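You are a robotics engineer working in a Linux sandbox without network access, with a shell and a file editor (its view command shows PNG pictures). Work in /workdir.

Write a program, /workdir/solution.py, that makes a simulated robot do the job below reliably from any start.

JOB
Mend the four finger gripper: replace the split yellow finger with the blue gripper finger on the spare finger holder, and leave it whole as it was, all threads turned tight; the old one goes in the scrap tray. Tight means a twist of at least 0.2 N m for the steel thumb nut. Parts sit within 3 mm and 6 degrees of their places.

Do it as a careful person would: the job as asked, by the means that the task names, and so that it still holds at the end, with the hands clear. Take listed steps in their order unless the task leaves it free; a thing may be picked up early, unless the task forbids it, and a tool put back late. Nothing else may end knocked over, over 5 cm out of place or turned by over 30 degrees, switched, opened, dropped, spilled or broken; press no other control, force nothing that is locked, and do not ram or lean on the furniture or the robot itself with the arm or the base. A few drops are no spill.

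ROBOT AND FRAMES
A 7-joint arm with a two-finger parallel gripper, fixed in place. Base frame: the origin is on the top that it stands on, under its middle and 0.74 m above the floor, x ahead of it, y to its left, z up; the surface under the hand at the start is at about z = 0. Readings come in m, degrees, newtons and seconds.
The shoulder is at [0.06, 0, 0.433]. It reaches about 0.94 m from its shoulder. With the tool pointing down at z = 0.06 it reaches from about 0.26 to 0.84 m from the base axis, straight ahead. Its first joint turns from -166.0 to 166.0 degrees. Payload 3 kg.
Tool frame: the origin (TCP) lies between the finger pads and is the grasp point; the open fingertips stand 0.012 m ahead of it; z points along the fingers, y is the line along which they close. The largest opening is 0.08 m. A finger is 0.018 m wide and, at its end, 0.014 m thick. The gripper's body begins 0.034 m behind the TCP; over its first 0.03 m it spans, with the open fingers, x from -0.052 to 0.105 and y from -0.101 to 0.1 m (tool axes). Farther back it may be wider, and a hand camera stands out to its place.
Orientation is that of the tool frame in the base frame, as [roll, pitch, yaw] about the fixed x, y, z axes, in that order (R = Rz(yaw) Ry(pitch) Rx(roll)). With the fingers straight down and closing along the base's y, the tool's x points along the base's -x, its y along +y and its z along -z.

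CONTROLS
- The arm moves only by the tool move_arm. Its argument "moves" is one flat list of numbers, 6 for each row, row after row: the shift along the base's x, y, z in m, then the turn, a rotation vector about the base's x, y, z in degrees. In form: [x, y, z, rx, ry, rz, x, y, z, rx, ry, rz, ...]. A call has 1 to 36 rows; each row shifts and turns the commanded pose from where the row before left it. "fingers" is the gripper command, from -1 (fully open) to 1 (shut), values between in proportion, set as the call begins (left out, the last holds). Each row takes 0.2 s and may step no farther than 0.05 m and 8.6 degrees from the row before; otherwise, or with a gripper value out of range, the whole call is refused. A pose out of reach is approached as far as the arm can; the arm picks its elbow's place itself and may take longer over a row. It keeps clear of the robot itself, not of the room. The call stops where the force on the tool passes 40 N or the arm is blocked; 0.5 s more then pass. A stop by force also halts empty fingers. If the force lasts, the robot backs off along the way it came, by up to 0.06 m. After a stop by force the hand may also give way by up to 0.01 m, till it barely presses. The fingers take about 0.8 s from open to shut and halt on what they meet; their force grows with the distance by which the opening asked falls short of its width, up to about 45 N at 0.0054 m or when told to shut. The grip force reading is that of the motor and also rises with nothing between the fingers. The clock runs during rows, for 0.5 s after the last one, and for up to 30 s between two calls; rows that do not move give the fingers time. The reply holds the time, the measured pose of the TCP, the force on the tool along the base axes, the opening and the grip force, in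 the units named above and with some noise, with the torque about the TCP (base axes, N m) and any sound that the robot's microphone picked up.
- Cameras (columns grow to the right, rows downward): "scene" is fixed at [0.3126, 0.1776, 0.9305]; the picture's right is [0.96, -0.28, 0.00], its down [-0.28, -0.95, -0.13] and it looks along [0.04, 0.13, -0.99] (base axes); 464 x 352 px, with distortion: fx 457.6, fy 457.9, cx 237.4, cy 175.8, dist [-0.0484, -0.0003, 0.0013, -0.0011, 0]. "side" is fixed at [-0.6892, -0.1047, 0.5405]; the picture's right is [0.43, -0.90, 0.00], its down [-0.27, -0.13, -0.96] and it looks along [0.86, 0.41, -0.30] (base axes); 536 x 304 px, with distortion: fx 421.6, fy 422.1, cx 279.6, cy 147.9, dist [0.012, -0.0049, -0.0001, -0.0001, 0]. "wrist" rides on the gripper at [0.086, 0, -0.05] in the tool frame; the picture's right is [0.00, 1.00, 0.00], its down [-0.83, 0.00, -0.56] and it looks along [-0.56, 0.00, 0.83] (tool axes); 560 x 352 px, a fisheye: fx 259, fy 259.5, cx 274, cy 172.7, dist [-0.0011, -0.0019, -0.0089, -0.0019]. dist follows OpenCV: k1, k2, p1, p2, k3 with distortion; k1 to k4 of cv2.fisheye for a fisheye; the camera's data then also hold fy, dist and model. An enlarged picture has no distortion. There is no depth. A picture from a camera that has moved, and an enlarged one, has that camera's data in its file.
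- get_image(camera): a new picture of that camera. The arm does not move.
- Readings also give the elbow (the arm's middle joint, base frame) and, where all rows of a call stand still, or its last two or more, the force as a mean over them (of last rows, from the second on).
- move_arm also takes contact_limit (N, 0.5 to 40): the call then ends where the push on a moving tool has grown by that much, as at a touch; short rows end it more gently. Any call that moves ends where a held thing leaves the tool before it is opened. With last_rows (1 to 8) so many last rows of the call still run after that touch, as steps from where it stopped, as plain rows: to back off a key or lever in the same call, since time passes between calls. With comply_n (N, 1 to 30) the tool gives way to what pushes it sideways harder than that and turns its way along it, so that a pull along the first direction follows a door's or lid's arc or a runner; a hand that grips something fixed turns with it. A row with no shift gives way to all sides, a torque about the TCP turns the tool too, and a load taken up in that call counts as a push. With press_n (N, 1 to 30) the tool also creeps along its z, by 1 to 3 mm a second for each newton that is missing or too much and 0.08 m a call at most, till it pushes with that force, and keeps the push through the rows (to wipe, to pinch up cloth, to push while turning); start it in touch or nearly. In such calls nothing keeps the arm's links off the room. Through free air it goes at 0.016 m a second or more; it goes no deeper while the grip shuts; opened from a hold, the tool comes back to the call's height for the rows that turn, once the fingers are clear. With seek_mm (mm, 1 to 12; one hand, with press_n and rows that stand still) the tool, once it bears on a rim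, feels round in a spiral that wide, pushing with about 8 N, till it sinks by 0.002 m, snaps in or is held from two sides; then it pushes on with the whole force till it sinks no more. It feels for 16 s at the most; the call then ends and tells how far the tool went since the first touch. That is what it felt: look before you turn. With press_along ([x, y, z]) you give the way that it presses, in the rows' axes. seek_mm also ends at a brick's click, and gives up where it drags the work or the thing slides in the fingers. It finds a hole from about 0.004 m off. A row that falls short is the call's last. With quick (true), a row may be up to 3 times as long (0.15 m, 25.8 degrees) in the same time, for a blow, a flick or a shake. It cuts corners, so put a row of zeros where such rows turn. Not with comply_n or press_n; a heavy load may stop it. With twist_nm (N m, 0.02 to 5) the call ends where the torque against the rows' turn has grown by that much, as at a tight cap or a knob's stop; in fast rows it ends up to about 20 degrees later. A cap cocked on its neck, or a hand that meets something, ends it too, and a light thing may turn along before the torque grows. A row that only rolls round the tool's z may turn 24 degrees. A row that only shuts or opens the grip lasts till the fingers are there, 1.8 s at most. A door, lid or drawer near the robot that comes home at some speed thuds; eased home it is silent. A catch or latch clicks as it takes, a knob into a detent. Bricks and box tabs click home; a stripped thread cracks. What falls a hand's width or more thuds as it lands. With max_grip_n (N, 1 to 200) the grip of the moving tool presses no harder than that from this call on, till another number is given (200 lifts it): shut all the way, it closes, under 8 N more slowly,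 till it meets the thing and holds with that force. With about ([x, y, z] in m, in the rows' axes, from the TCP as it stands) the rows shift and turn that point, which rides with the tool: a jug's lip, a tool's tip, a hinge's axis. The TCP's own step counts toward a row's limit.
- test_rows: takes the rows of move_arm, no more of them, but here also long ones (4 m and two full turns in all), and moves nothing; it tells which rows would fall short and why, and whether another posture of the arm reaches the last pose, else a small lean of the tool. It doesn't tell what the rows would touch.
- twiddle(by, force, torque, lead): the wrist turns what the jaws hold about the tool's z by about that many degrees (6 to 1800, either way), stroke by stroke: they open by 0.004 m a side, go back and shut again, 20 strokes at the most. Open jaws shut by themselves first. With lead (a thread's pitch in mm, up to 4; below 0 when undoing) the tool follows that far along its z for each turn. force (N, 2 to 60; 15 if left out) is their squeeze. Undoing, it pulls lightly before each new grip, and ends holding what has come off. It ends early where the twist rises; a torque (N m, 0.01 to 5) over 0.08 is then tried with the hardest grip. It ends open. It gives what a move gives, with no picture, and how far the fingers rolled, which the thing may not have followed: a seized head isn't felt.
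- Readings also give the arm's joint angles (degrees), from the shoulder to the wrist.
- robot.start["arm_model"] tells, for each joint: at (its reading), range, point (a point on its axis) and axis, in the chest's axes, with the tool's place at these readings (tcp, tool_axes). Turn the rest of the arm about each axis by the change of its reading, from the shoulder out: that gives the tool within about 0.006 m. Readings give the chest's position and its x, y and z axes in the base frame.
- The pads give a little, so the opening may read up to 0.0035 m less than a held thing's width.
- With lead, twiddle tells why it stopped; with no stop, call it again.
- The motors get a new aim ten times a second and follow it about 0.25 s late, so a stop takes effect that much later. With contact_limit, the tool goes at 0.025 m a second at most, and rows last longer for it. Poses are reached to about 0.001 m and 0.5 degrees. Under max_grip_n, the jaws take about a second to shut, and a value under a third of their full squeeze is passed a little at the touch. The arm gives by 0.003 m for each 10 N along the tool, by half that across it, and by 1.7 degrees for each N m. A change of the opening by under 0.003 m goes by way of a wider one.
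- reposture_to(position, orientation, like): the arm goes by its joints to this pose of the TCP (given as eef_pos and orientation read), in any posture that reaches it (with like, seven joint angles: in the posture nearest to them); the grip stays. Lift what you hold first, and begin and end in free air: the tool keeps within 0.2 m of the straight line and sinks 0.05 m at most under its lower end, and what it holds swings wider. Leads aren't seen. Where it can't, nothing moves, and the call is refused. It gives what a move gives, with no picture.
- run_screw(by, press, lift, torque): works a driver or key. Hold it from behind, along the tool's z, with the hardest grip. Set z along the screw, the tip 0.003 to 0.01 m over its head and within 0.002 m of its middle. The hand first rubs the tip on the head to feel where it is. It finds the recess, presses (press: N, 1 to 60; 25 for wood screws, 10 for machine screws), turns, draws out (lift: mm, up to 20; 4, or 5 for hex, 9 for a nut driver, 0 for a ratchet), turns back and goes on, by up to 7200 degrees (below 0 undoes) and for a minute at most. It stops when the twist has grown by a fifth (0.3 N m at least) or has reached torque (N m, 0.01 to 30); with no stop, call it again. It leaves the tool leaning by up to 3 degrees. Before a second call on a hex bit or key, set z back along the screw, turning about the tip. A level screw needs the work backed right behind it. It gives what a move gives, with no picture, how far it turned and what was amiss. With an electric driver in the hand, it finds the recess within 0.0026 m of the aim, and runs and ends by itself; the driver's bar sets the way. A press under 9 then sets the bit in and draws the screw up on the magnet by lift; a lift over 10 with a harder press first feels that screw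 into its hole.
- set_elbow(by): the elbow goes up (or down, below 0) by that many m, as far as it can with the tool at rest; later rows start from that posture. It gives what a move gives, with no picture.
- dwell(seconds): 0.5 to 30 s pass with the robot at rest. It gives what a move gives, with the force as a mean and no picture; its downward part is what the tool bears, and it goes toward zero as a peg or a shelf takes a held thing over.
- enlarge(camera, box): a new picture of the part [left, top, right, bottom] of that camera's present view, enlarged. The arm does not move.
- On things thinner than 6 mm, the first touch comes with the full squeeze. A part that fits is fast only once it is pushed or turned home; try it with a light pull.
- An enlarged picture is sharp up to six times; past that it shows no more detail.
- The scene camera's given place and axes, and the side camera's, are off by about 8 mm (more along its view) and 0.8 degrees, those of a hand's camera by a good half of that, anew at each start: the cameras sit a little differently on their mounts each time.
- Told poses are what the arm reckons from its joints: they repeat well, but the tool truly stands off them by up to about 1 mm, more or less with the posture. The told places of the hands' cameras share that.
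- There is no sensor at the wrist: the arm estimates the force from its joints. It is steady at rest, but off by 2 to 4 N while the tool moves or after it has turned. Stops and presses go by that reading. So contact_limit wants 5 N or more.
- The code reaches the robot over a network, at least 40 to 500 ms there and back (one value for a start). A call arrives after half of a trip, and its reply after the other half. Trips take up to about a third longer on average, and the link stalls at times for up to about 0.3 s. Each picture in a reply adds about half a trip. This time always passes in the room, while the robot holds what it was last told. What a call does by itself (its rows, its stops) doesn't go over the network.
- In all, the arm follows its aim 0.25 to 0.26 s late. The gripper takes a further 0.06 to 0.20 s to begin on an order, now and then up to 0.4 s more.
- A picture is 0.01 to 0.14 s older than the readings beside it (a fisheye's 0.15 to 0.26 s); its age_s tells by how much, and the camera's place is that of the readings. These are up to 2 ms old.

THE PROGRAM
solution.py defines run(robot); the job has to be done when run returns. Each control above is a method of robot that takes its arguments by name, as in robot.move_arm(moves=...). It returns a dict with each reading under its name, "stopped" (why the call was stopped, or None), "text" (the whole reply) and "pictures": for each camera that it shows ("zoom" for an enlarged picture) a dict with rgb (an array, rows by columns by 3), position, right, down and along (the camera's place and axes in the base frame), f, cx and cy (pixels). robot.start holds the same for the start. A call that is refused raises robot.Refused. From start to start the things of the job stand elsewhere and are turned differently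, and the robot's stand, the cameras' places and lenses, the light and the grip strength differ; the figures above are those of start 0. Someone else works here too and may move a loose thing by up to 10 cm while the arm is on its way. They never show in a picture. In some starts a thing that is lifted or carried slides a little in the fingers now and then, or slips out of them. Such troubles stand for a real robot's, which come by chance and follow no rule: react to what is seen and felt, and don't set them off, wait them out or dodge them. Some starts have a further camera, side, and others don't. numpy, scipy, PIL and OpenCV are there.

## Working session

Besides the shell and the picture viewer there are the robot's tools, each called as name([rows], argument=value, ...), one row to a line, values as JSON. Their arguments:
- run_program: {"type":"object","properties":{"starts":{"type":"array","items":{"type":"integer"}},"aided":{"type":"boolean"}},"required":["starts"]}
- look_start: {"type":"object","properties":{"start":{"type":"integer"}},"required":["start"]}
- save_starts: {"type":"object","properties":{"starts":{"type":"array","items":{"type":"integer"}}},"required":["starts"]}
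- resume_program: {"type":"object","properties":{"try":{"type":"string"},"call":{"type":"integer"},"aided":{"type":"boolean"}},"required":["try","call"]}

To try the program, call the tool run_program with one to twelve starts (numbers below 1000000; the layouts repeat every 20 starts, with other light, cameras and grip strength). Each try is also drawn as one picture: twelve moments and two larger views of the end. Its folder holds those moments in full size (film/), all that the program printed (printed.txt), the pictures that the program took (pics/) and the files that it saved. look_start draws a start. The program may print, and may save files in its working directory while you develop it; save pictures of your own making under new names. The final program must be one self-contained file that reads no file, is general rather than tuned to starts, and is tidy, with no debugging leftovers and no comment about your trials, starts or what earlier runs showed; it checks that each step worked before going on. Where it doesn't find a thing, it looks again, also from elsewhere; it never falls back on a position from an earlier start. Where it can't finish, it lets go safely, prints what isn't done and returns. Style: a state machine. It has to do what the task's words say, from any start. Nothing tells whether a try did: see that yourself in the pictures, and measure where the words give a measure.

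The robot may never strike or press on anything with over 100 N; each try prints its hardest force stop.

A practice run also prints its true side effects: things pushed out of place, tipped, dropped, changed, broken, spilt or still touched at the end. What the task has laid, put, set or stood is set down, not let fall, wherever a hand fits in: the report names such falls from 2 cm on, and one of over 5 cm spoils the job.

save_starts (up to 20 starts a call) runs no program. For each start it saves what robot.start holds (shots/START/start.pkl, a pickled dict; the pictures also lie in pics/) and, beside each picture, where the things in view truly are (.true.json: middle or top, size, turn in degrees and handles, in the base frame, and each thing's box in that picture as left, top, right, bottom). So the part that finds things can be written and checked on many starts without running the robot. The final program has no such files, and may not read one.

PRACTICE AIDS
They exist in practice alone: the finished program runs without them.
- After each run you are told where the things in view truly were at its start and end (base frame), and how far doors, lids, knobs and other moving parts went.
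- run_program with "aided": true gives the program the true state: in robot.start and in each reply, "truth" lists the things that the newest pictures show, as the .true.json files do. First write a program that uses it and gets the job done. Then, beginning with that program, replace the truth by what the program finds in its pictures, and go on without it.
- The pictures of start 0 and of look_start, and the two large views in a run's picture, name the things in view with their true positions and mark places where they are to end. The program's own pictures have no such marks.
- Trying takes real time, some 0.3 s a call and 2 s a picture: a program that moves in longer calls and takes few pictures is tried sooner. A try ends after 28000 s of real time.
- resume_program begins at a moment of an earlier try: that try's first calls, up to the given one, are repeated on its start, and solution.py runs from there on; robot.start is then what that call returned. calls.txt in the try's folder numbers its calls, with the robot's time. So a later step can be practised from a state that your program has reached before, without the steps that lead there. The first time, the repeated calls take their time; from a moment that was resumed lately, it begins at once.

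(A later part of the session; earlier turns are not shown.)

```bash
cd /workdir && cat src/70_plans.py src/80_job.py
```

```text
# ---------------------------------------------------------------- choosing grips and places

SLACK = 0.014     # by how much the jaws open wider than a part
SWEEP = 30.0      # degrees that the hand turns a nut to either side


def levelled(place):
    """Upright, by the least turn."""
    axis = np.cross(place[:3, 2], UP)
    return pose(place[:3, 3], unit(axis) * tilt_of(place)) @ pose(-place[:3, 3]) @ place


def tip_depth(lean):
    """How far the jaws reach below the grasp point."""
    return 0.012 * np.cos(np.radians(lean)) + 0.009 * abs(np.sin(np.radians(lean)))


class Planner:
    """Lists ways to grip a part and to put it down, each with a cost, the cheapest first."""

    def __init__(self, pilot, eyes, tray):
        self.pilot, self.eyes, self.tray = pilot, eyes, tray

    def inward(self, part):
        """The hand's yaw at a stud: with the camera over the gripper, the palm leans clear of its fingers."""
        return heading(self.eyes.base[:3, 3] - part.seat[:3, 3])

    def above(self, tool, load, least):
        """The pose over `tool`, at least `least` higher, at which hand and load are above all loose parts."""
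        lowest = min(points[:, 2].min() for points in self.pilot.hand(tool, 0))
        if load:
            lowest = min(lowest, load[0].shape.bottom(tool @ load[1]))
        return raised(tool, max(least, LOW + 0.004 - lowest))

    def grips(self, part, to_turn_over):
        """Cost, tool pose and width of each free grip on the part."""
        place, options = part.place, []
        cloud = apply(place, part.shape.cloud(0.005))
        usual = self.inward(part) if part.round else heading(SHOULDER - place[:2, 3])
        for point, closing, width, cost in part.kind.holds:
            centre = apply(place, point)
            bottom = cloud[np.linalg.norm(cloud[:, :2] - centre[:2], axis=1) < 0.02, 2].min()
            if closing is None and abs(place[2, 2]) > 0.8:
                yaws = usual + np.arange(0, 1 if part.kind is THUMB_NUT and part.mounted else 360, 24)
            else:
                line = unit(np.cross(place[:3, 2], UP)) if closing is None else place[:3, :3] @ closing
                yaws = heading(line) + np.array((90, -90) if abs(line[2]) < 0.4 else ())
            for yaw, lean in product(yaws, (-26, -15, 35, 46) if to_turn_over else (part.kind.lean, 35, 0, -15)):
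                tool = hand_pose((*centre[:2], max(centre[2], bottom + 0.0012 + tip_depth(lean))), yaw, lean)
                behind = not to_turn_over and (part.shape.middle(place) - centre)[:2] @ tool[:2, 0] < -0.03
                awkward = 0 if to_turn_over else abs(lean - part.kind.lean) / 15 + 2 * behind
                options.append((cost + awkward + abs(wrap(yaw - usual)) / 120, tool, width))
        for cost, tool, width in sorted(options, key=lambda option: option[0]):
            if (tight := self.pilot.tightness(tool, width + SLACK, part if to_turn_over else None)) is not None:
                yield cost + tight, tool, width

    def with_room(self, part, grasp, width, options, gap):
        """Those of the options (cost, place) at which the part keeps `gap` from other things and the hand has room."""
        for cost, place in sorted(options, key=lambda option: option[0]):
            if gap and self.pilot.gap(apply(raised(place, 0.005), part.shape.cloud(0.005)), part) < gap:
                continue
            if (tight := self.pilot.tightness(place @ inverse(grasp), width + SLACK, part)) is not None:
                yield cost + tight, place

    def on_seat(self, part, tool, grasp, width):
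        if tilt_of(tool @ grasp) > 30:
            return []
        options = [(0.0, part.seat)]
        if part.round:
            turn = self.inward(part) - heading((part.seat @ inverse(grasp))[:3, 0])
            options = [(abs(extra) / 40, spun(part.seat, turn + extra)) for extra in (0, 20, -20, 180)]
        return self.with_room(part, grasp, width, options, 0)

    def in_tray(self, part, tool, grasp, width):
        options, held = [], tool @ grasp
        for spin in range(-180, 180, 30):
            place = spun(levelled(held) if tilt_of(held) < 30 else held, spin)
            place = pose(self.tray.place[:3, 3] - part.shape.middle(place)) @ place
            options.append((abs(spin) / 90, raised(place, TRAY_FLOOR - part.shape.bottom(place))))
        return self.with_room(part, grasp, width, options, 0.004)

    def on_table(self, part, tool, grasp, width):
        """Places on the bare table near by. A part that lies wrongly comes to rest one quarter turn nearer to upright."""
        held = tool @ grasp
        rest = self.turned_over(part, tool, grasp, width) if tilt_of(held) > 30 else levelled(held)
        if rest is None:
            return []
        if tilt_of(held) <= 30:
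            rest = raised(rest, -part.shape.bottom(rest))
        steps = np.arange(-0.4, 0.41, 0.025)
        spots = apply(self.eyes.base, [(x, y, 0) for x in steps for y in steps])[:, :2]
        reach = np.linalg.norm(spots - SHOULDER, axis=1)
        costs = 7 * np.linalg.norm(spots - held[:2, 3], axis=1) + 15 * np.maximum(0, np.abs(reach - 0.48) - 0.1)
        costs += 12 * np.maximum(0, 0.12 - np.linalg.norm(spots - self.tray.place[:2, 3], axis=1))
        if part.shape is FINGER:
            costs += 30 * np.maximum(0, 0.18 - np.linalg.norm(spots - self.eyes.base[:2, 3], axis=1))
        spins = (0, 30, -30, 60, -60, 90, -90)
        places = [pose((*-rest[:2, 3], 0)) @ spun(rest, spin) for spin in spins]
        outlines = np.array([apply(place, part.shape.vertices[::3]) for place in places])
        room = self.eyes.map.room(outlines[:, None] + np.c_[spots, np.zeros(len(spots))][:, None]).min(2)
        options = [(costs[j] + abs(spins[i]) / 90 + 30 * max(0, 0.05 - room[i, j]), pose((*spots[j], 0)) @ places[i])
                   for i, j in np.argwhere((room > 0.015) & (np.abs(reach - 0.5) < 0.22))]
        return self.with_room(part, grasp, width, options, 0.025)

    def turned_over(self, part, tool, grasp, width):
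        """The pose just over the table from which the part, let go, settles a quarter turn nearer to upright."""
        wanted = 90 if tilt_of(tool @ grasp) > 135 else 0
        lean = np.degrees(np.arctan2(tool[2, 0], -tool[2, 2]))
        options = []
        for new_lean in range(-60, 81, 2):
            turned = tool @ pose(turn=(0, new_lean - lean, 0))
            short = abs(tilt_of(turned @ grasp) - wanted)
            palm, tips = self.pilot.hand(turned, width + SLACK)
            bottom = part.shape.bottom(turned @ grasp)
            floor = min(bottom, palm[:, 2].min() - 0.0035, tips[:, 2].min() - 0.001)
            if short < (3 if part.shape is FINGER else 20 if wanted == 0 else 14) and bottom - floor < 0.007:
                options.append((short + 1500 * (bottom - floor), raised(turned @ grasp, -floor)))
        return min(options, key=lambda option: option[0], default=(0, None))[1]


# ---------------------------------------------------------------- the job

PITCH = 0.00125     # of the studs' thread
THREAD = 0.0075     # length over which a nut runs on it
NUDGES = [(0, 0), (0, 0), *circle(0.0006, count=4), *circle(0.0011, count=6)]


class Job:
    """The state machine. Each state is a method that returns the next one."""

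    def __init__(self, robot):
        self.arm = Arm(robot)
        self.pilot = Pilot(self.arm, robot.start)
        self.eyes = Eyes(self.arm, self.pilot)
        self.tray = Part("scrap tray", SCRAP_TRAY, lost=True)
        self.planner = Planner(self.pilot, self.eyes, self.tray)
        self.parts, self.views = [], []     # the gripper's parts in the order of assembly; wide views not yet out of date
        self.scrap = self.due = self.part = self.width = self.target = None
        self.setbacks = 0

    def run(self, state):
        while state:
            try:
                state = state()
            except Trouble as trouble:
                print(f"{state.__name__}: {trouble}")
                if isinstance(trouble, Slipped):
                    self.forget_held()
                self.setbacks += 1
                state = None if state == self.give_up else self.recover if self.setbacks < 25 else self.give_up

    def done(self, part):
        if part.lost or part is self.pilot.held:
            return False
        if part is self.scrap:
            inside = apply(inverse(self.tray.place) @ part.place, part.shape.vertices)
            return (np.abs(inside[:, :2]) < (0.074, 0.054)).all() and inside[:, 2].min() < 0.01
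        return part.seated and (part.tight or part.kind is not THUMB_NUT)

    def forget_held(self):
        if part := self.pilot.held:
            part.place, part.lost, self.pilot.held = self.arm.tool @ self.pilot.grasp, True, None

    def landings(self, part, tool, grasp, width):
        """Cost and pose of the places where the part could go next, and the state that puts it there."""
        if part is self.scrap:
            yield from ((cost, place, self.set_down) for cost, place in self.planner.in_tray(part, tool, grasp, width))
        elif part is self.due:
            yield from ((cost, place, self.insert) for cost, place in self.planner.on_seat(part, tool, grasp, width))
        yield from ((cost + 3, place, self.set_down) for cost, place in self.planner.on_table(part, tool, grasp, width))

    def headroom(self, part, place):
        """How far the part has to rise from this place to be free."""
        over_seat = apart(place, part.seat) < 0.015 and place[2, 3] > 0.05
        return max(0.015, part.seat[2, 3] + part.kind.entries[0] + 0.012 - place[2, 3]) if over_seat else 0.015

    def sweep(self, part, tool):
        """The poses that the hand goes through if it turns the part here."""
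        at_stud = part.kind is THUMB_NUT and apart(tool, part.seat) < 0.015
        return [tool, spun(tool, SWEEP), spun(tool, -SWEEP), tool] if at_stud else [tool]

    # States

    def survey(self):
        """Finds the gripper, the leaflet behind it and the bare table."""
        self.pilot.fixtures, self.pilot.parts, self.pilot.leaflet = [(STAND, SAME)], [], None
        base, split, view = self.eyes.find_base()
        self.views = self.eyes.map_bench(base, view)
        near, far = sorted(STUDS, key=lambda stud: np.linalg.norm(apply(base, (*stud, 0))[:2] - SHOULDER))
        self.scrap = Part("split yellow finger", YELLOW_FINGER, 0, slot_pose(split))
        spare = Part("spare blue finger", BLUE_FINGER, 0, slot_pose(split), lost=True)
        parts = [self.scrap, spare, *(Part("blue finger", BLUE_FINGER, 0, slot_pose(slot)) for slot in SLOTS if slot != split),
                 Part("retainer plate", RETAINER, 1, pose((0, 0, PLATE_Z))),
                 Part("far spacer", RED_SPACER, 2, pose((*far, SPACER_Z))), Part("near spacer", RED_SPACER, 2, pose((*near, SPACER_Z))),
                 Part("near thumb nut", THUMB_NUT, 3, pose((*near, NUT_Z)), threaded=True),
                 Part("far thumb nut", THUMB_NUT, 3, pose((*far, NUT_Z)), threaded=True)]
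        group = [(BODY, SAME)] + [(part.shape, part.seat) for part in parts if part is not spare]
        self.pilot.fixtures = [(STAND, SAME)] + [(shape, base @ place) for shape, place in group]
        self.eyes.calibrate(base, group)
        base = self.eyes.base
        for part in parts:
            part.seat = base @ part.seat
            part.place = None if part.lost else part.seat
        self.pilot.fixtures = [(STAND, SAME), (BODY, base)] + [(STUD, base @ pose((*stud, 0))) for stud in STUDS]
        self.parts, self.pilot.parts = parts, [self.tray, *parts]
        return self.choose

    def choose(self):
        """Decides what comes next: the lowest part that is not in order, or first whatever holds it down."""
        if any(part.lost for part in self.pilot.parts):
            return self.search
        self.views = []
        self.due = next((part for part in self.parts if not self.done(part)), None)
        if self.pilot.held:
            return self.carry
        if self.due is None:
            return self.inspect
        covered = self.due.mounted or self.due is not self.scrap
        self.part = next((part for part in self.parts[::-1] if covered and part.layer > self.due.layer and part.mounted), self.due)
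        self.part.tries += 1
        return self.reach if self.part.tries < 14 else self.give_up

    def search(self):
        """Looks for a lost part, first where it was and then all round."""
        part = next(part for part in self.pilot.parts if part.lost)
        centre = (self.eyes.base if part.place is None else part.place)[:3, 3]
        tour = [(centre, 0), (centre, 60), *((apply(self.eyes.base, (*offset, 0)), 0) for offset in circle(0.2, count=6))]
        tried = []
        for stop in [*self.views, *tour]:
            view = stop if isinstance(stop, View) else self.eyes.overview(*stop)
            points = self.eyes.sightings(view, part)[:3]
            if part.mounted:
                points.append(part.shape.middle(part.seat))
            for point in points:
                if sum(np.linalg.norm(point - other) < 0.02 for other in tried) < 2:
                    tried.append(point)
                    if self.eyes.examine(part, point):
                        return self.choose
        print(f"The {part.name} is nowhere to be found.")
        return self.give_up

    def reach(self):
        """Takes the open jaws round the part, by a grip from which it can also be put where it has to go."""
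        part, planner, choices = self.part, self.planner, []
        to_turn_over = tilt_of(part.place) > 30 and part is not self.scrap
        for cost, tool, width in islice(planner.grips(part, to_turn_over), 24 if to_turn_over else 5):
            grasp = inverse(tool) @ part.place
            lifted = planner.above(tool, (part, grasp), self.headroom(part, part.place))
            for extra, place, _ in islice(self.landings(part, tool, grasp, width), 3):
                put = place @ inverse(grasp)
                top = max(lifted[2, 3], planner.above(put, (part, grasp), self.headroom(part, place))[2, 3])
                onward = [*self.sweep(part, tool), *arc(at_height(tool, top), at_height(put, top), 0), *self.sweep(part, put)]
                choices.append((cost + extra, planner.above(tool, None, 0.06), onward, grasp, width))
        *_, grasp, self.width = self.pilot.go(choices)
        self.arm.spread(self.width + SLACK)
        if not (self.eyes.watch(self.arm.look()) and self.eyes.confirm(part)):
            return self.choose
        tool = self.gripping(part, grasp)
        self.arm.follow([at_height(tool, self.arm.tool[2, 3]), raised(tool, 0.032)])
        if not self.arm.feel(tool[2, 3], 0.003):
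            part.lost = True
            raise Trouble(f"the jaws met something on their way round the {part.name}")
        if part.kind is THUMB_NUT and part.mounted and part is self.due:
            return self.tighten
        return self.loosen if part.threaded else self.lift

    def gripping(self, part, grasp):
        """The tool's pose for the grip on the part as it is now seen, with the jaws' closing line level."""
        tool, hover = part.place @ inverse(grasp), self.arm.aim
        turn = 0 if part.round and abs(part.place[2, 2]) > 0.8 else wrap(heading(tool[:3, 1]) - heading(hover[:3, 1]))
        return pose(tool[:3, 3] - hover[:3, 3]) @ spun(hover, turn)

    def stroke(self, middle, way, **limits):
        """Turns the nut by one stroke, anticlockwise for way 1. True if a limit ended it."""
        self.arm.move(spun(middle, -way * SWEEP), wait=1, fingers=1 - (self.width + 0.009) / 0.04)
        stopped = self.arm.move(spun(middle, way * SWEEP), wait=1, fingers=1.0, max_grip_n=self.part.kind.squeeze, **limits)
        if abs(self.arm.opening - self.width) > 0.004:
            self.part.lost = True
            raise Trouble(f"the {self.part.name} is not between the jaws")
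        return stopped

    def comes_off(self):
        """Whether the gripped nut follows a light pull."""
        start, z = self.arm.aim, self.arm.tool[2, 3]
        self.arm.move(raised(start, 0.0025), raised(start, 0.0025))
        free = self.arm.tool[2, 3] - z > 0.0015
        self.arm.move(start)
        return free

    def loosen(self):
        """Undoes a nut until it lies loose on the end of its stud."""
        nut, middle = self.part, self.arm.aim
        nut.tight, left = False, nut.seat[2, 3] + THREAD - nut.place[2, 3]
        step = PITCH * 2 * SWEEP / 360
        for strokes in range(1, 70):
            self.stroke(raised(middle, min(strokes * step, left)), 1)
            if strokes * step > left - 0.001 and self.comes_off():
                self.stroke(raised(middle, left), 1)
                self.arm.move(raised(middle, left))
                nut.threaded, nut.place = False, raised(nut.place, left)
                return self.lift
        nut.lost = True
        raise Trouble(f"the {nut.name} does not come loose")

    def lift(self):
        """Grips the part and draws it straight up until it is free."""
        part, arm = self.part, self.arm
        arm.shut(part.kind.squeeze)
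        if abs(arm.opening - self.width) > 0.004:
            part.lost = True
            raise Trouble(f"the {part.name} is not between the jaws")
        grasp = inverse(arm.tool) @ part.place
        self.pilot.held, self.pilot.grasp = part, grasp
        if not arm.feel(arm.tool[2, 3] + self.headroom(part, part.place), 0.004, limit=10):
            part.threaded = part.kind is THUMB_NUT and part.mounted
            self.forget_held()
            raise Trouble(f"the {part.name} does not come free")
        return self.carry

    def carry(self):
        """Takes the held part over its next place, and checks that all is as expected there."""
        part, arm, pilot, choices = self.pilot.held, self.arm, self.pilot, []
        for cost, place, state in islice(self.landings(part, arm.tool, pilot.grasp, self.width), 12):
            put = place @ inverse(pilot.grasp)
            choices.append((cost, self.planner.above(put, pilot.load, self.headroom(part, place) + 0.005), self.sweep(part, put), place, state))
        *_, self.target, state = pilot.go(choices)
        if abs(arm.opening - self.width) > 0.005:
            raise Slipped(f"the {part.name} is no longer between the jaws")
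        if not self.eyes.watch(arm.look()) or part is self.scrap and not self.eyes.confirm(self.tray):
            return self.choose
        return state

    def held_outline(self):
        return apply(self.arm.tool @ self.pilot.grasp, self.pilot.held.shape.vertices)

    def set_down(self):
        """Lowers the held part until the table or the tray takes it."""
        part, arm = self.pilot.held, self.arm
        self.eyes.locate_in_hand(arm.look(self.held_outline(), 0.012))
        put = self.target @ inverse(self.pilot.grasp)
        hovers = part is not self.scrap and (part.shape.bottom(self.target) > 0.001 or tilt_of(self.target) > 2)
        arm.follow([at_height(put, arm.tool[2, 3]), raised(put, 0.03)])
        if arm.feel(put[2, 3] + 0.004, 0.003) and arm.feel(put[2, 3] - 0.006 * (not hovers), 0.001) and not hovers:
            raise Trouble(f"nothing takes the weight of the {part.name}")
        if arm.tool[2, 3] > put[2, 3] + 0.005:
            raise Trouble(f"something is in the way of the {part.name}")
        part.place, part.lost = self.target, hovers
        return self.release

    def insert(self):
        """Lowers the held part to its seat, lining it up by sight at each place where it has to find its way in."""
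        part, arm, eyes = self.pilot.held, self.arm, self.eyes
        spin = difference(part.seat, self.target)[1][2]
        for entry in part.kind.entries:
            for nudge in NUDGES:
                put = spun(part.seat, spin) @ inverse(self.pilot.grasp)
                if not arm.feel(put[2, 3] + entry + 0.016, 0.004, limit=8):
                    raise Trouble(f"the {part.name} is caught")
                view = arm.look(np.vstack([self.held_outline(), apply(part.seat, part.shape.vertices)]), 0.012)
                eyes.locate_in_hand(view)
                put = spun(eyes.locate_seat(view), spin) @ inverse(self.pilot.grasp)
                arm.settle(pose((*nudge, entry + 0.003)) @ put)
                if arm.feel(put[2, 3] + entry - 0.0035, 0.001):
                    break
            else:
                raise Trouble(f"the {part.name} does not go in")
        rest = put[2, 3] + THREAD * (part.kind is THUMB_NUT)
        if arm.tool[2, 3] < rest + 0.006 or arm.feel(rest + 0.003, 0.002):
            arm.feel(rest - 0.004, 0.001)
        if arm.tool[2, 3] > rest + 0.002:
            raise Trouble(f"the {part.name} does not go down to its seat")
        part.place = raised(spun(part.seat, spin), rest - put[2, 3])
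        return self.tighten if part.kind is THUMB_NUT else self.release

    def tighten(self):
        return self.release

    def release(self):
        """Lets go, rises and looks whether the part stands as it should."""
        part, arm = self.part, self.arm
        self.pilot.held = None
        arm.spread(self.width + SLACK)
        if not arm.feel(arm.tool[2, 3] + 0.03, 0.004, limit=8):
            raise Trouble("the hand is caught")
        arm.follow([self.planner.above(arm.tool, None, 0.03)])
        if not part.lost:
            self.eyes.confirm(part)
        return self.choose

    def recover(self):
        """Backs straight out after a setback."""
        arm = self.arm
        if not self.pilot.held:
            arm.spread(max(arm.opening, (self.width or 0) + SLACK))
        arm.feel(max(arm.tool[2, 3] + 0.01, 0.21), 0.004, limit=12)
        return self.choose if self.parts else self.survey

    def inspect(self):
        """A last look at all parts from two sides."""
        return self.finish

    def finish(self):
        self.arm.follow([at_height(self.arm.tool, max(self.arm.tool[2, 3], 0.28))])
        print("Done: the spare finger is in, both nuts are tight and the split finger is in the scrap tray.")

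    def give_up(self):
        print("Not done:", ", ".join(part.name for part in self.parts if not self.done(part)) or "the whole job")


def run(robot):
    job = Job(robot)
    job.run(job.survey)
```

```bash
cd /workdir && cat src/40_vision.py src/45_finding.py src/50_parts.py
```

```text
# ---------------------------------------------------------------- pictures

class View:
    """A picture with its camera's pose, and with `screens`: things that ride in front of the camera."""

    def __init__(self, picture, frame=None, screens=()):
        self.rgb = np.asarray(picture["rgb"])
        self.size = np.array(self.rgb.shape[1::-1])
        if frame is None:
            frame = pose(picture["position"])
            frame[:3, :3] = Rotation.from_matrix(np.array([picture[axis] for axis in ("right", "down", "along")]).T).as_matrix()
        self.frame, self.screens = frame, list(screens)
        self.focal = np.array([picture["f"], picture.get("fy", picture["f"])])
        self.centre = np.array([picture["cx"], picture["cy"]])
        self.fisheye = picture.get("model") == "fisheye"
        self.lens = np.array(picture.get("dist", np.zeros(5)), float)
        self.blurs = {}

    def relative_to(self, origin):
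        view, back = copy.copy(self), inverse(origin)
        view.frame, view.screens = back @ self.frame, [(shape, back @ place) for shape, place in self.screens]
        return view

    @property
    def eye(self):
        return self.frame[:3, 3]

    def spread(self, angle):
        """Distance from the picture's centre, in focal lengths, at this angle off the camera's axis."""
        if self.fisheye:
            return angle * np.polyval([*self.lens[::-1], 1], angle ** 2)
        return np.tan(angle) * np.polyval([*self.lens[1::-1], 1], np.tan(angle) ** 2)

    def project(self, points):
        x, y, z = np.moveaxis((points - self.eye) @ self.frame[:3, :3], -1, 0)
        radius = np.hypot(x, y) + 1e-12
        length = self.spread(np.minimum(np.arctan2(radius, z), 1.4 if self.fisheye else 1.1))
        return np.stack([x, y], -1) * (length / radius)[..., None] * self.focal + self.centre

    def ray(self, pixel):
        offset = (pixel - self.centre) / self.focal
        angles = np.linspace(0, 1.1, 500)
        angle = np.interp(np.linalg.norm(offset), self.spread(angles), angles)
        return self.frame[:3, :3] @ np.r_[np.sin(angle) * unit(offset), np.cos(angle)]

    def spot(self, pixel, z):
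        """The point at height z that the pixel shows."""
        ray = self.ray(pixel)
        return self.eye + ray * (z - self.eye[2]) / min(ray[2], -0.05)

    def scale(self, point):
        """Pixels to a metre at this point."""
        return np.linalg.norm(np.diff(self.project(point + np.outer([0, 0.001], self.frame[:3, 0])), axis=0)) / 0.001

    def paint(self, things, grow=0):
        """Mask of the pixels that the things cover."""
        mask = np.zeros(self.size[::-1], np.uint8)
        for shape, place in things:
            pixels = np.rint(8 * self.project(apply(place, shape.vertices))).astype(np.int32)
            for corners in np.split(pixels, np.cumsum([len(corners) for corners in shape.corners])[:-1]):
                cv2.fillConvexPoly(mask, cv2.convexHull(corners), 1, cv2.LINE_8, 3)
        return grown(mask, grow)

    @cached_property
    def shades(self):
        """For each pixel: the logarithms of red over green and of blue over green."""
        red, green, blue = cv2.split(np.log(cv2.GaussianBlur(self.rgb.astype(np.float32), (0, 0), 0.8) + 6))
        return np.dstack([red - green, blue - green])

    def shows(self, pixels, border=3):
        inside = ((pixels > border) & (pixels < self.size - 1 - border)).all(-1)
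        if self.fisheye:
            inside &= np.linalg.norm(pixels - self.centre, axis=-1) < self.focal[0]
        return inside

    def hidden(self, points, screens, slack):
        hidden = np.zeros(len(points), bool)
        for shape, place in screens:
            back = inverse(place)
            hidden |= shape.hides(apply(back, points), apply(back, self.eye), slack)
        return hidden

    def blurred(self, sigma):
        key = round(2 * np.log2(max(sigma, 0.7)))
        if key not in self.blurs:
            self.blurs[key] = cv2.GaussianBlur(np.sqrt(self.rgb.astype(np.float32) + 10), (0, 0), 2 ** (key / 2))
        return self.blurs[key]


def grown(mask, pixels):
    return cv2.dilate(mask.astype(np.uint8), np.ones((2 * int(pixels) + 1,) * 2, np.uint8)) > 0


def sample(image, pixels):
    grid = pixels.reshape(len(pixels), -1, 2).astype(np.float32)
    values = cv2.remap(image, grid, None, cv2.INTER_LINEAR, borderMode=cv2.BORDER_REPLICATE)
    return values.reshape(pixels.shape[:-1] + image.shape[2:])


def visible_edges(view, things, screens):
    """Points on the edges and outlines of the things that the view shows, with their directions."""
    points, tangents = [], []
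    for shape, place in things:
        flanks, normals = apply(place, shape.flanks[:, :3]), shape.flanks[:, 3:] @ place[:3, :3].T
        rays = unit(flanks - view.eye)
        grazing = np.abs((rays * normals).sum(1)) < 0.06 * np.linalg.norm(np.cross(rays, place[:3, 2]), axis=1)
        points += [apply(place, shape.edges), flanks[grazing]]
        tangents += [shape.tangents @ place[:3, :3].T, unit(np.cross(rays, normals)[grazing])]
    points, tangents = np.vstack(points), np.vstack(tangents)
    keep = view.shows(view.project(points)) & (np.abs((unit(points - view.eye) * tangents).sum(1)) < 0.95)
    points, tangents = points[keep], tangents[keep]
    keep = ~view.hidden(points, things, -0.0005) & ~view.hidden(points, screens, -0.0003) & ~view.hidden(points, view.screens, 0.001)
    return points[keep], tangents[keep]


OFFSETS = np.linspace(-1, 1, 41)


def edge_profiles(view, things, screens, origin, reach):
    """For each edge point, the contrast found across it within `reach`, and how the point answers to
    a shift and turn of the things (6 columns) and of the camera (6 columns)."""
    points, tangents = visible_edges(view, things, screens)
    if len(points) < 2:
        return np.zeros((0, len(OFFSETS))), np.zeros((0, 12)), np.zeros(0)
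    across = unit(np.cross(tangents, points - view.eye))
    pixels = view.project(points)
    lengthwise = unit(view.project(points + 1e-4 * tangents) - pixels)
    normal = lengthwise[:, ::-1] * (1, -1)
    scale = ((view.project(points + 1e-4 * across) - pixels) * normal).sum(1) / 1e-4
    blur = max(0.7, np.median(np.abs(scale)) * reach / 20)
    line = pixels[:, None] + (scale * reach)[:, None, None] * OFFSETS[:, None] * normal[:, None]
    image, step, side = view.blurred(blur), blur * normal[:, None], 2 * blur * lengthwise[:, None]
    change = sum(sample(image, line + k * side + step) - sample(image, line + k * side - step) for k in (-1, 0, 1)) / 3
    drift = (sample(image, line + side / 2) - sample(image, line - side / 2))
    contrast = np.maximum(np.linalg.norm(change, axis=2) - np.linalg.norm(drift, axis=2), 0) * view.shows(line)
    axes = view.frame[:3, :3]
    answer = np.hstack([across, np.cross(points - origin, across), -across @ axes, -np.cross(points - view.eye, across) @ axes])
    answer[:, [3, 4, 5, 9, 10, 11]] *= np.pi / 180
    return contrast, answer, 1 / np.abs(scale)


def best_shift(contrast, answer, reach):
    """The change, in units of its likely size, that lays the most edge points on edges."""
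    strength = np.pad(contrast / (contrast + 1.0), ((0, 0), (1, 1)))
    rows, random = np.arange(len(strength)), np.random.default_rng(0)
    tries = np.vstack([np.zeros(answer.shape[1]), random.uniform(-1, 1, (2500, answer.shape[1]))])
    for spread in (0.2, 0.1, 0.05, 0.02):
        columns = np.clip(np.rint((tries @ answer.T / reach + 1) * (len(OFFSETS) - 1) / 2) + 1, 0, len(OFFSETS) + 1)
        score = strength[rows, columns.astype(int)].mean(1) * (1 - 0.03 * (tries ** 2).sum(1))
        best = tries[np.argsort(-score)[:20]]
        tries = np.vstack([best, np.repeat(best, 30, 0) + spread * random.normal(size=(600, answer.shape[1]))])
    return best[0]


def nearest_edges(contrast, reach):
    """How far from each point the likeliest edge lies, and how clear it is."""
    peaks = (contrast[:, 1:-1] > contrast[:, :-2]) & (contrast[:, 1:-1] >= contrast[:, 2:])
    clear = peaks * contrast[:, 1:-1] / (contrast[:, 1:-1] + 0.4)
    column = np.argmax(clear * np.exp(-2 * OFFSETS[1:-1] ** 2), 1)
    rows = np.arange(len(contrast))
    before, at, after = (contrast[rows, column + k] for k in (0, 1, 2))
    between_samples = np.clip((after - before) / (2 * (2 * at - before - after) + 1e-9), -0.5, 0.5)
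    return reach * (OFFSETS[column + 1] + between_samples * (OFFSETS[1] - OFFSETS[0])), clear[rows, column]


def fit(parts, place, views, doubt, screens=(), camera_doubt=(0, 0)):
    """Pose at which the edges of the parts (shapes with poses relative to `place`) match the views.

    `doubt` tells how far `place` may be off along and about the base axes (m, degrees); with
    `camera_doubt` the camera's mount is corrected too. Also gives the share of the edges that was found.
    """
    doubt = np.r_[doubt, np.repeat(camera_doubt, 3)]
    free, total = doubt > 0, np.zeros(np.count_nonzero(doubt))
    reach, searched = None, 0
    for remaining in range(7, -1, -1):
        things = [(shape, place @ offset) for shape, offset in parts]

        def measure(distance):
            found = [edge_profiles(view, things, screens, place[:3, 3], distance) for view in views]
            contrast, answer, pixel = (np.concatenate(column) for column in zip(*found))
            return contrast, answer[:, free] * doubt[free], pixel

        if reach is None:
            _, answer, pixel = measure(0.002)
            if len(answer) < 12:
                return place, 0.0
            finest = max(0.0007, 2.5 * np.median(pixel))
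            reach = first = max(finest, 1.2 * np.percentile(np.linalg.norm(answer, axis=1), 90))
        contrast, answer, pixel = measure(reach)
        if len(answer) < 12:
            return place, 0.0
        distance, clear = nearest_edges(contrast, reach)
        noise = np.hypot(0.00015, 0.6 * pixel)
        if remaining == 0:
            return place, float(np.mean((clear > 0.45) & (np.abs(distance) < 2 * noise)))
        if searched < 2 and reach > 1.5 * finest:
            change = best_shift(contrast, answer * reach / first, reach) * reach / first
            searched += 1
        else:
            change = np.zeros(len(total))
            for _ in range(6):
                weight = clear ** 2 / (noise ** 2 + (distance - answer @ change) ** 2) / 4
                normal = (answer.T * weight) @ answer + np.eye(len(total))
                change = np.linalg.solve(normal, (answer.T * weight) @ distance - total)
        total += change
        step = np.zeros(12)
        step[free] = change * doubt[free]
        place = pose(place[:3, 3] + step[:3], step[3:6]) @ pose(-place[:3, 3]) @ place
        for view in views:
            view.frame = view.frame @ pose(step[6:9], step[9:])
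        reach = max(finest, reach / 2.5)


# ---------------------------------------------------------------- finding things by colour

def greenish_shade(view):
    """A first guess at the table's shade in this view."""
    shades = view.shades.reshape(-1, 2)
    return np.median(shades[np.argsort(shades[:, 0] + 0.3 * shades[:, 1])[:len(shades) // 4]], 0)


def colours(view, table):
    """Masks of the colours in the view, told by how they differ from the table's shade."""
    red, blue = np.moveaxis(view.shades - table, -1, 0)
    masks = {"table": np.hypot(red, blue) < 0.08, "blue": (blue - red > 0.2) & (blue > 0.12),
             "red": (red > 0.6) & (red + 2 * blue > 0), "yellow": (red > 0.25) & (red - blue > 0.62) & (red + 2 * blue <= 0)}
    return {**masks, "plain": ~np.any(list(masks.values()), 0)}


def blobs(mask, least):
    """Middles and areas of the mask's patches, the largest first."""
    _, _, stats, middles = cv2.connectedComponentsWithStats(mask.astype(np.uint8))
    areas = stats[1:, cv2.CC_STAT_AREA]
    return [(middles[1 + i], areas[i]) for i in np.argsort(-areas) if areas[i] >= least]


def slot_pose(slot):
    return yawed(90 * np.sign(slot[1]), (*slot, POCKET_Z))


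def find_gripper(view):
    """Score (up to 1), rough pose and split finger's slot for the best match of the whole gripper in the view."""
    masks = {name: cv2.GaussianBlur(mask.astype(np.float32), (0, 0), 1.0) for name, mask in colours(view, greenish_shade(view)).items()}
    stem = np.array([(x, y, z) for x, y in circle(0.005, count=3) for z in np.linspace(0.025, 0.09, 5)])
    tabs = level(np.array(list(product((-0.095, -0.085, -0.05, 0.05, 0.085, 0.095), (-0.011, 0.011)))), 0.08)
    around = level(np.array([*product((-0.095, 0.095), (-0.045, 0.045)), (-0.125, 0), (0.125, 0)]), 0.08)
    random, best = np.random.default_rng(0), (0.0, None, None)
    for (pixel, _), split in product(blobs(masks["yellow"] > 0.5, 8)[:12], [slot for slot in SLOTS if slot[1] > 0]):
        samples = [(apply(slot_pose(slot), stem), "yellow" if slot == split else "blue") for slot in SLOTS]
        samples += [(tabs, "plain"), (around, "table")]
        tries = np.c_[random.normal(view.spot(pixel, 0.125)[:2], 0.012, (1500, 2)), random.uniform(-np.pi, np.pi, 1500)]
        for spread in (0.004, 0.002, 0.001, 0):
            cos, sin, shares = np.cos(tries[:, 2:]), np.sin(tries[:, 2:]), []
            for points, colour in samples:
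                x, y, z = (points - (*split, 0)).T
                placed = np.stack([tries[:, :1] + cos * x - sin * y, tries[:, 1:2] + sin * x + cos * y, z + 0 * cos], -1)
                pixels = view.project(placed)
                shares.append((sample(masks[colour], pixels) * view.shows(pixels)).mean(1))
            score = np.mean(np.sqrt(shares), 0) ** 2
            x, y, yaw = tries[np.argmax(score)]
            tries = np.repeat(tries[np.argsort(-score)[:20]], 25, 0) + random.normal(size=(500, 3)) * spread * (1, 1, 25)
        if score.max() > best[0]:
            best = (score.max(), yawed(np.degrees(yaw), (x, y, 0)) @ pose((-split[0], -split[1], 0)), split)
    return best


class Match:
    """Tells how well a shape's outline fits the patch of its colour in a view; `skip` masks what can't be judged."""

    def __init__(self, view, shape, colour, skip):
        self.view, self.shape, self.colour, self.judged = view, shape, colour, ~skip

    def __call__(self, place):
        inside = self.view.paint([(self.shape, place)])
        rim = grown(inside, max(2, 0.004 * self.view.scale(place[:3, 3]))) & ~inside & self.judged
        seen = inside & self.judged
        if seen.sum() < max(6, 0.15 * inside.sum()):
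            return 0.0
        return self.colour[seen].mean() - self.colour[rim].sum() / (rim.sum() + 1)


def climb(score, place, stride, swing):
    """Shifts and spins the place for as long as its score grows."""
    best = score(place)
    for size in (1.0, 1.0, 0.5, 0.5, 0.25):
        for step in [*np.eye(3), *-np.eye(3)] if swing else [*np.eye(3)[:2], *-np.eye(3)[:2]]:
            trial = pose((*(size * stride * step[:2]), 0)) @ spun(place, size * swing * step[2])
            if (value := score(trial)) > best:
                best, place = value, trial
    return best, place


def crossing_of(rays):
    """The point nearest to all rays, each an origin and a direction."""
    across = [np.eye(3) - np.outer(direction, direction) for _, direction in rays]
    return np.linalg.lstsq(sum(across), sum(a @ origin for a, (origin, _) in zip(across, rays)), rcond=None)[0]


class TableMap:
    """Where bare table has been seen around the gripper, in the gripper's frame."""

    CELL, HALF = 0.005, 120

    def __init__(self, base):
        self.base = base
        steps = np.arange(-self.HALF, self.HALF + 1) * self.CELL
        self.points = apply(base, np.dstack([*np.meshgrid(steps, steps), np.zeros((len(steps),) * 2)]))
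        self.votes = np.zeros(self.points.shape[:2])

    def add(self, view, table):
        pixels = view.project(self.points)
        self.votes += sample(table.astype(np.float32), pixels) * view.shows(pixels)

    def bare(self):
        bare = ndimage.binary_opening(ndimage.binary_closing(self.votes > 0.8), iterations=2)
        patches = ndimage.label(bare)[0]
        near = patches[self.HALF - 30:self.HALF + 30, self.HALF - 30:self.HALF + 30]
        return patches == np.bincount(near[near > 0], minlength=2).argmax()

    def room(self, points):
        """Distance from each point to the nearest place not known as bare table."""
        distance = ndimage.distance_transform_edt(np.pad(self.bare()[1:-1, 1:-1], 1)) * self.CELL
        cells = np.clip(np.rint(apply(inverse(self.base), points)[..., :2] / self.CELL).astype(int) + self.HALF, 0, 2 * self.HALF)
        return distance[cells[..., 1], cells[..., 0]]

    def leaflet(self):
        """Pose of the leaflet's foot: the straight border of the table on that long side of the gripper where it is nearer."""
        bare, columns, borders = self.bare(), np.arange(self.HALF - 36, self.HALF + 37), []
        for side in (-1, 1):
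            strip = bare[self.HALF::side, columns]
            depth = (len(strip) - np.argmax(strip[::-1], 0)) * self.CELL * strip.any(0)
            x = (columns - self.HALF) * self.CELL
            lines = np.array(list(product(np.arange(-0.3, 0.3, 0.01), np.arange(0.07, 0.6, 0.003))))
            slope, middle = lines[np.argmax(np.exp(-((lines[:, :1] * x + lines[:, 1:] - depth) / 0.006) ** 2).sum(1))]
            borders.append((middle, yawed(np.degrees(np.arctan(side * slope)) + 90 * (side + 1), (0, side * middle, 0))))
        return self.base @ min(borders, key=lambda border: border[0])[1]


# ---------------------------------------------------------------- the parts

@dataclass(frozen=True, eq=False)
class Kind:
    shape: Shape
    colour: str
    rests: tuple            # ways in which it can lie, each with the turn about the vertical after which it looks the same
    holds: tuple = ()       # where to grip it: point, closing direction (None if round), width, cost
    entries: tuple = ()     # heights over its seat at which it has to find its way in
    lean: float = 17.0      # of the hand that carries it
    squeeze: float = 30.0


ON_SIDE, OVERTURNED = pose(turn=(0, 90, 0)), pose(turn=(0, 180, 0))
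FINGER_RESTS = ((SAME, 360), *((pose(turn=(0, 94, 0)) @ yawed(roll), 360) for roll in (0, 90, 180, 270)))
FINGER_HOLDS = (((-0.001, 0, 0.079), (1, 0, 0), 0.015, 0.0), ((-0.002, 0, 0.079), (0, 1, 0), 0.018, 1.0))
BLUE_FINGER = Kind(FINGER, "blue", FINGER_RESTS, FINGER_HOLDS, (0.006,), lean=10.0)
YELLOW_FINGER = Kind(FINGER, "yellow", FINGER_RESTS, FINGER_HOLDS, (0.006,), lean=10.0)
RETAINER = Kind(PLATE, "plain", ((SAME, 180),), tuple(((x, 0, 0), (0, 1, 0), 0.034, 0.0) for x in (-0.089, 0.089)),
                (0.092, 0.031), lean=26.0, squeeze=200.0)
RED_SPACER = Kind(SPACER, "red", ((SAME, 0), (ON_SIDE, 180)), (((0, 0, 0), None, 0.02, 0.0),), (0.023,))
THUMB_NUT = Kind(NUT, "plain", ((SAME, 0), (ON_SIDE, 360), (OVERTURNED, 0)), (((0, 0, 0.002), None, 0.0256, 0.0),), (0.013,))
SCRAP_TRAY = Kind(TRAY, "red", ((SAME, 180),))


@dataclass(eq=False)
class Part:
    name: str
    kind: Kind
    layer: int = 0              # parts of a higher layer hold those of a lower one down
    seat: np.ndarray = None     # its place on the gripper
    place: np.ndarray = None    # where it was last known to be
    lost: bool = False
    threaded: bool = False
    tight: bool = False
    tries: int = 0

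    @property
    def shape(self):
        return self.kind.shape

    @property
    def round(self):
        return self.kind.rests[0][1] == 0

    @property
    def mounted(self):
        """On the gripper, at its seat or on the way to it."""
        if self.place is None or self.seat is None:
            return False
        return apart(self.place, self.seat) < 0.015 and self.place[2, 3] > self.seat[2, 3] - 0.005 and tilt_of(self.place) < 35

    @property
    def seated(self):
        shift, turn = difference(self.seat, self.place)
        return np.abs(shift).max() < 0.0025 and tilt_of(self.place) < 5 and (self.round or abs(turn[2]) < 5)
```

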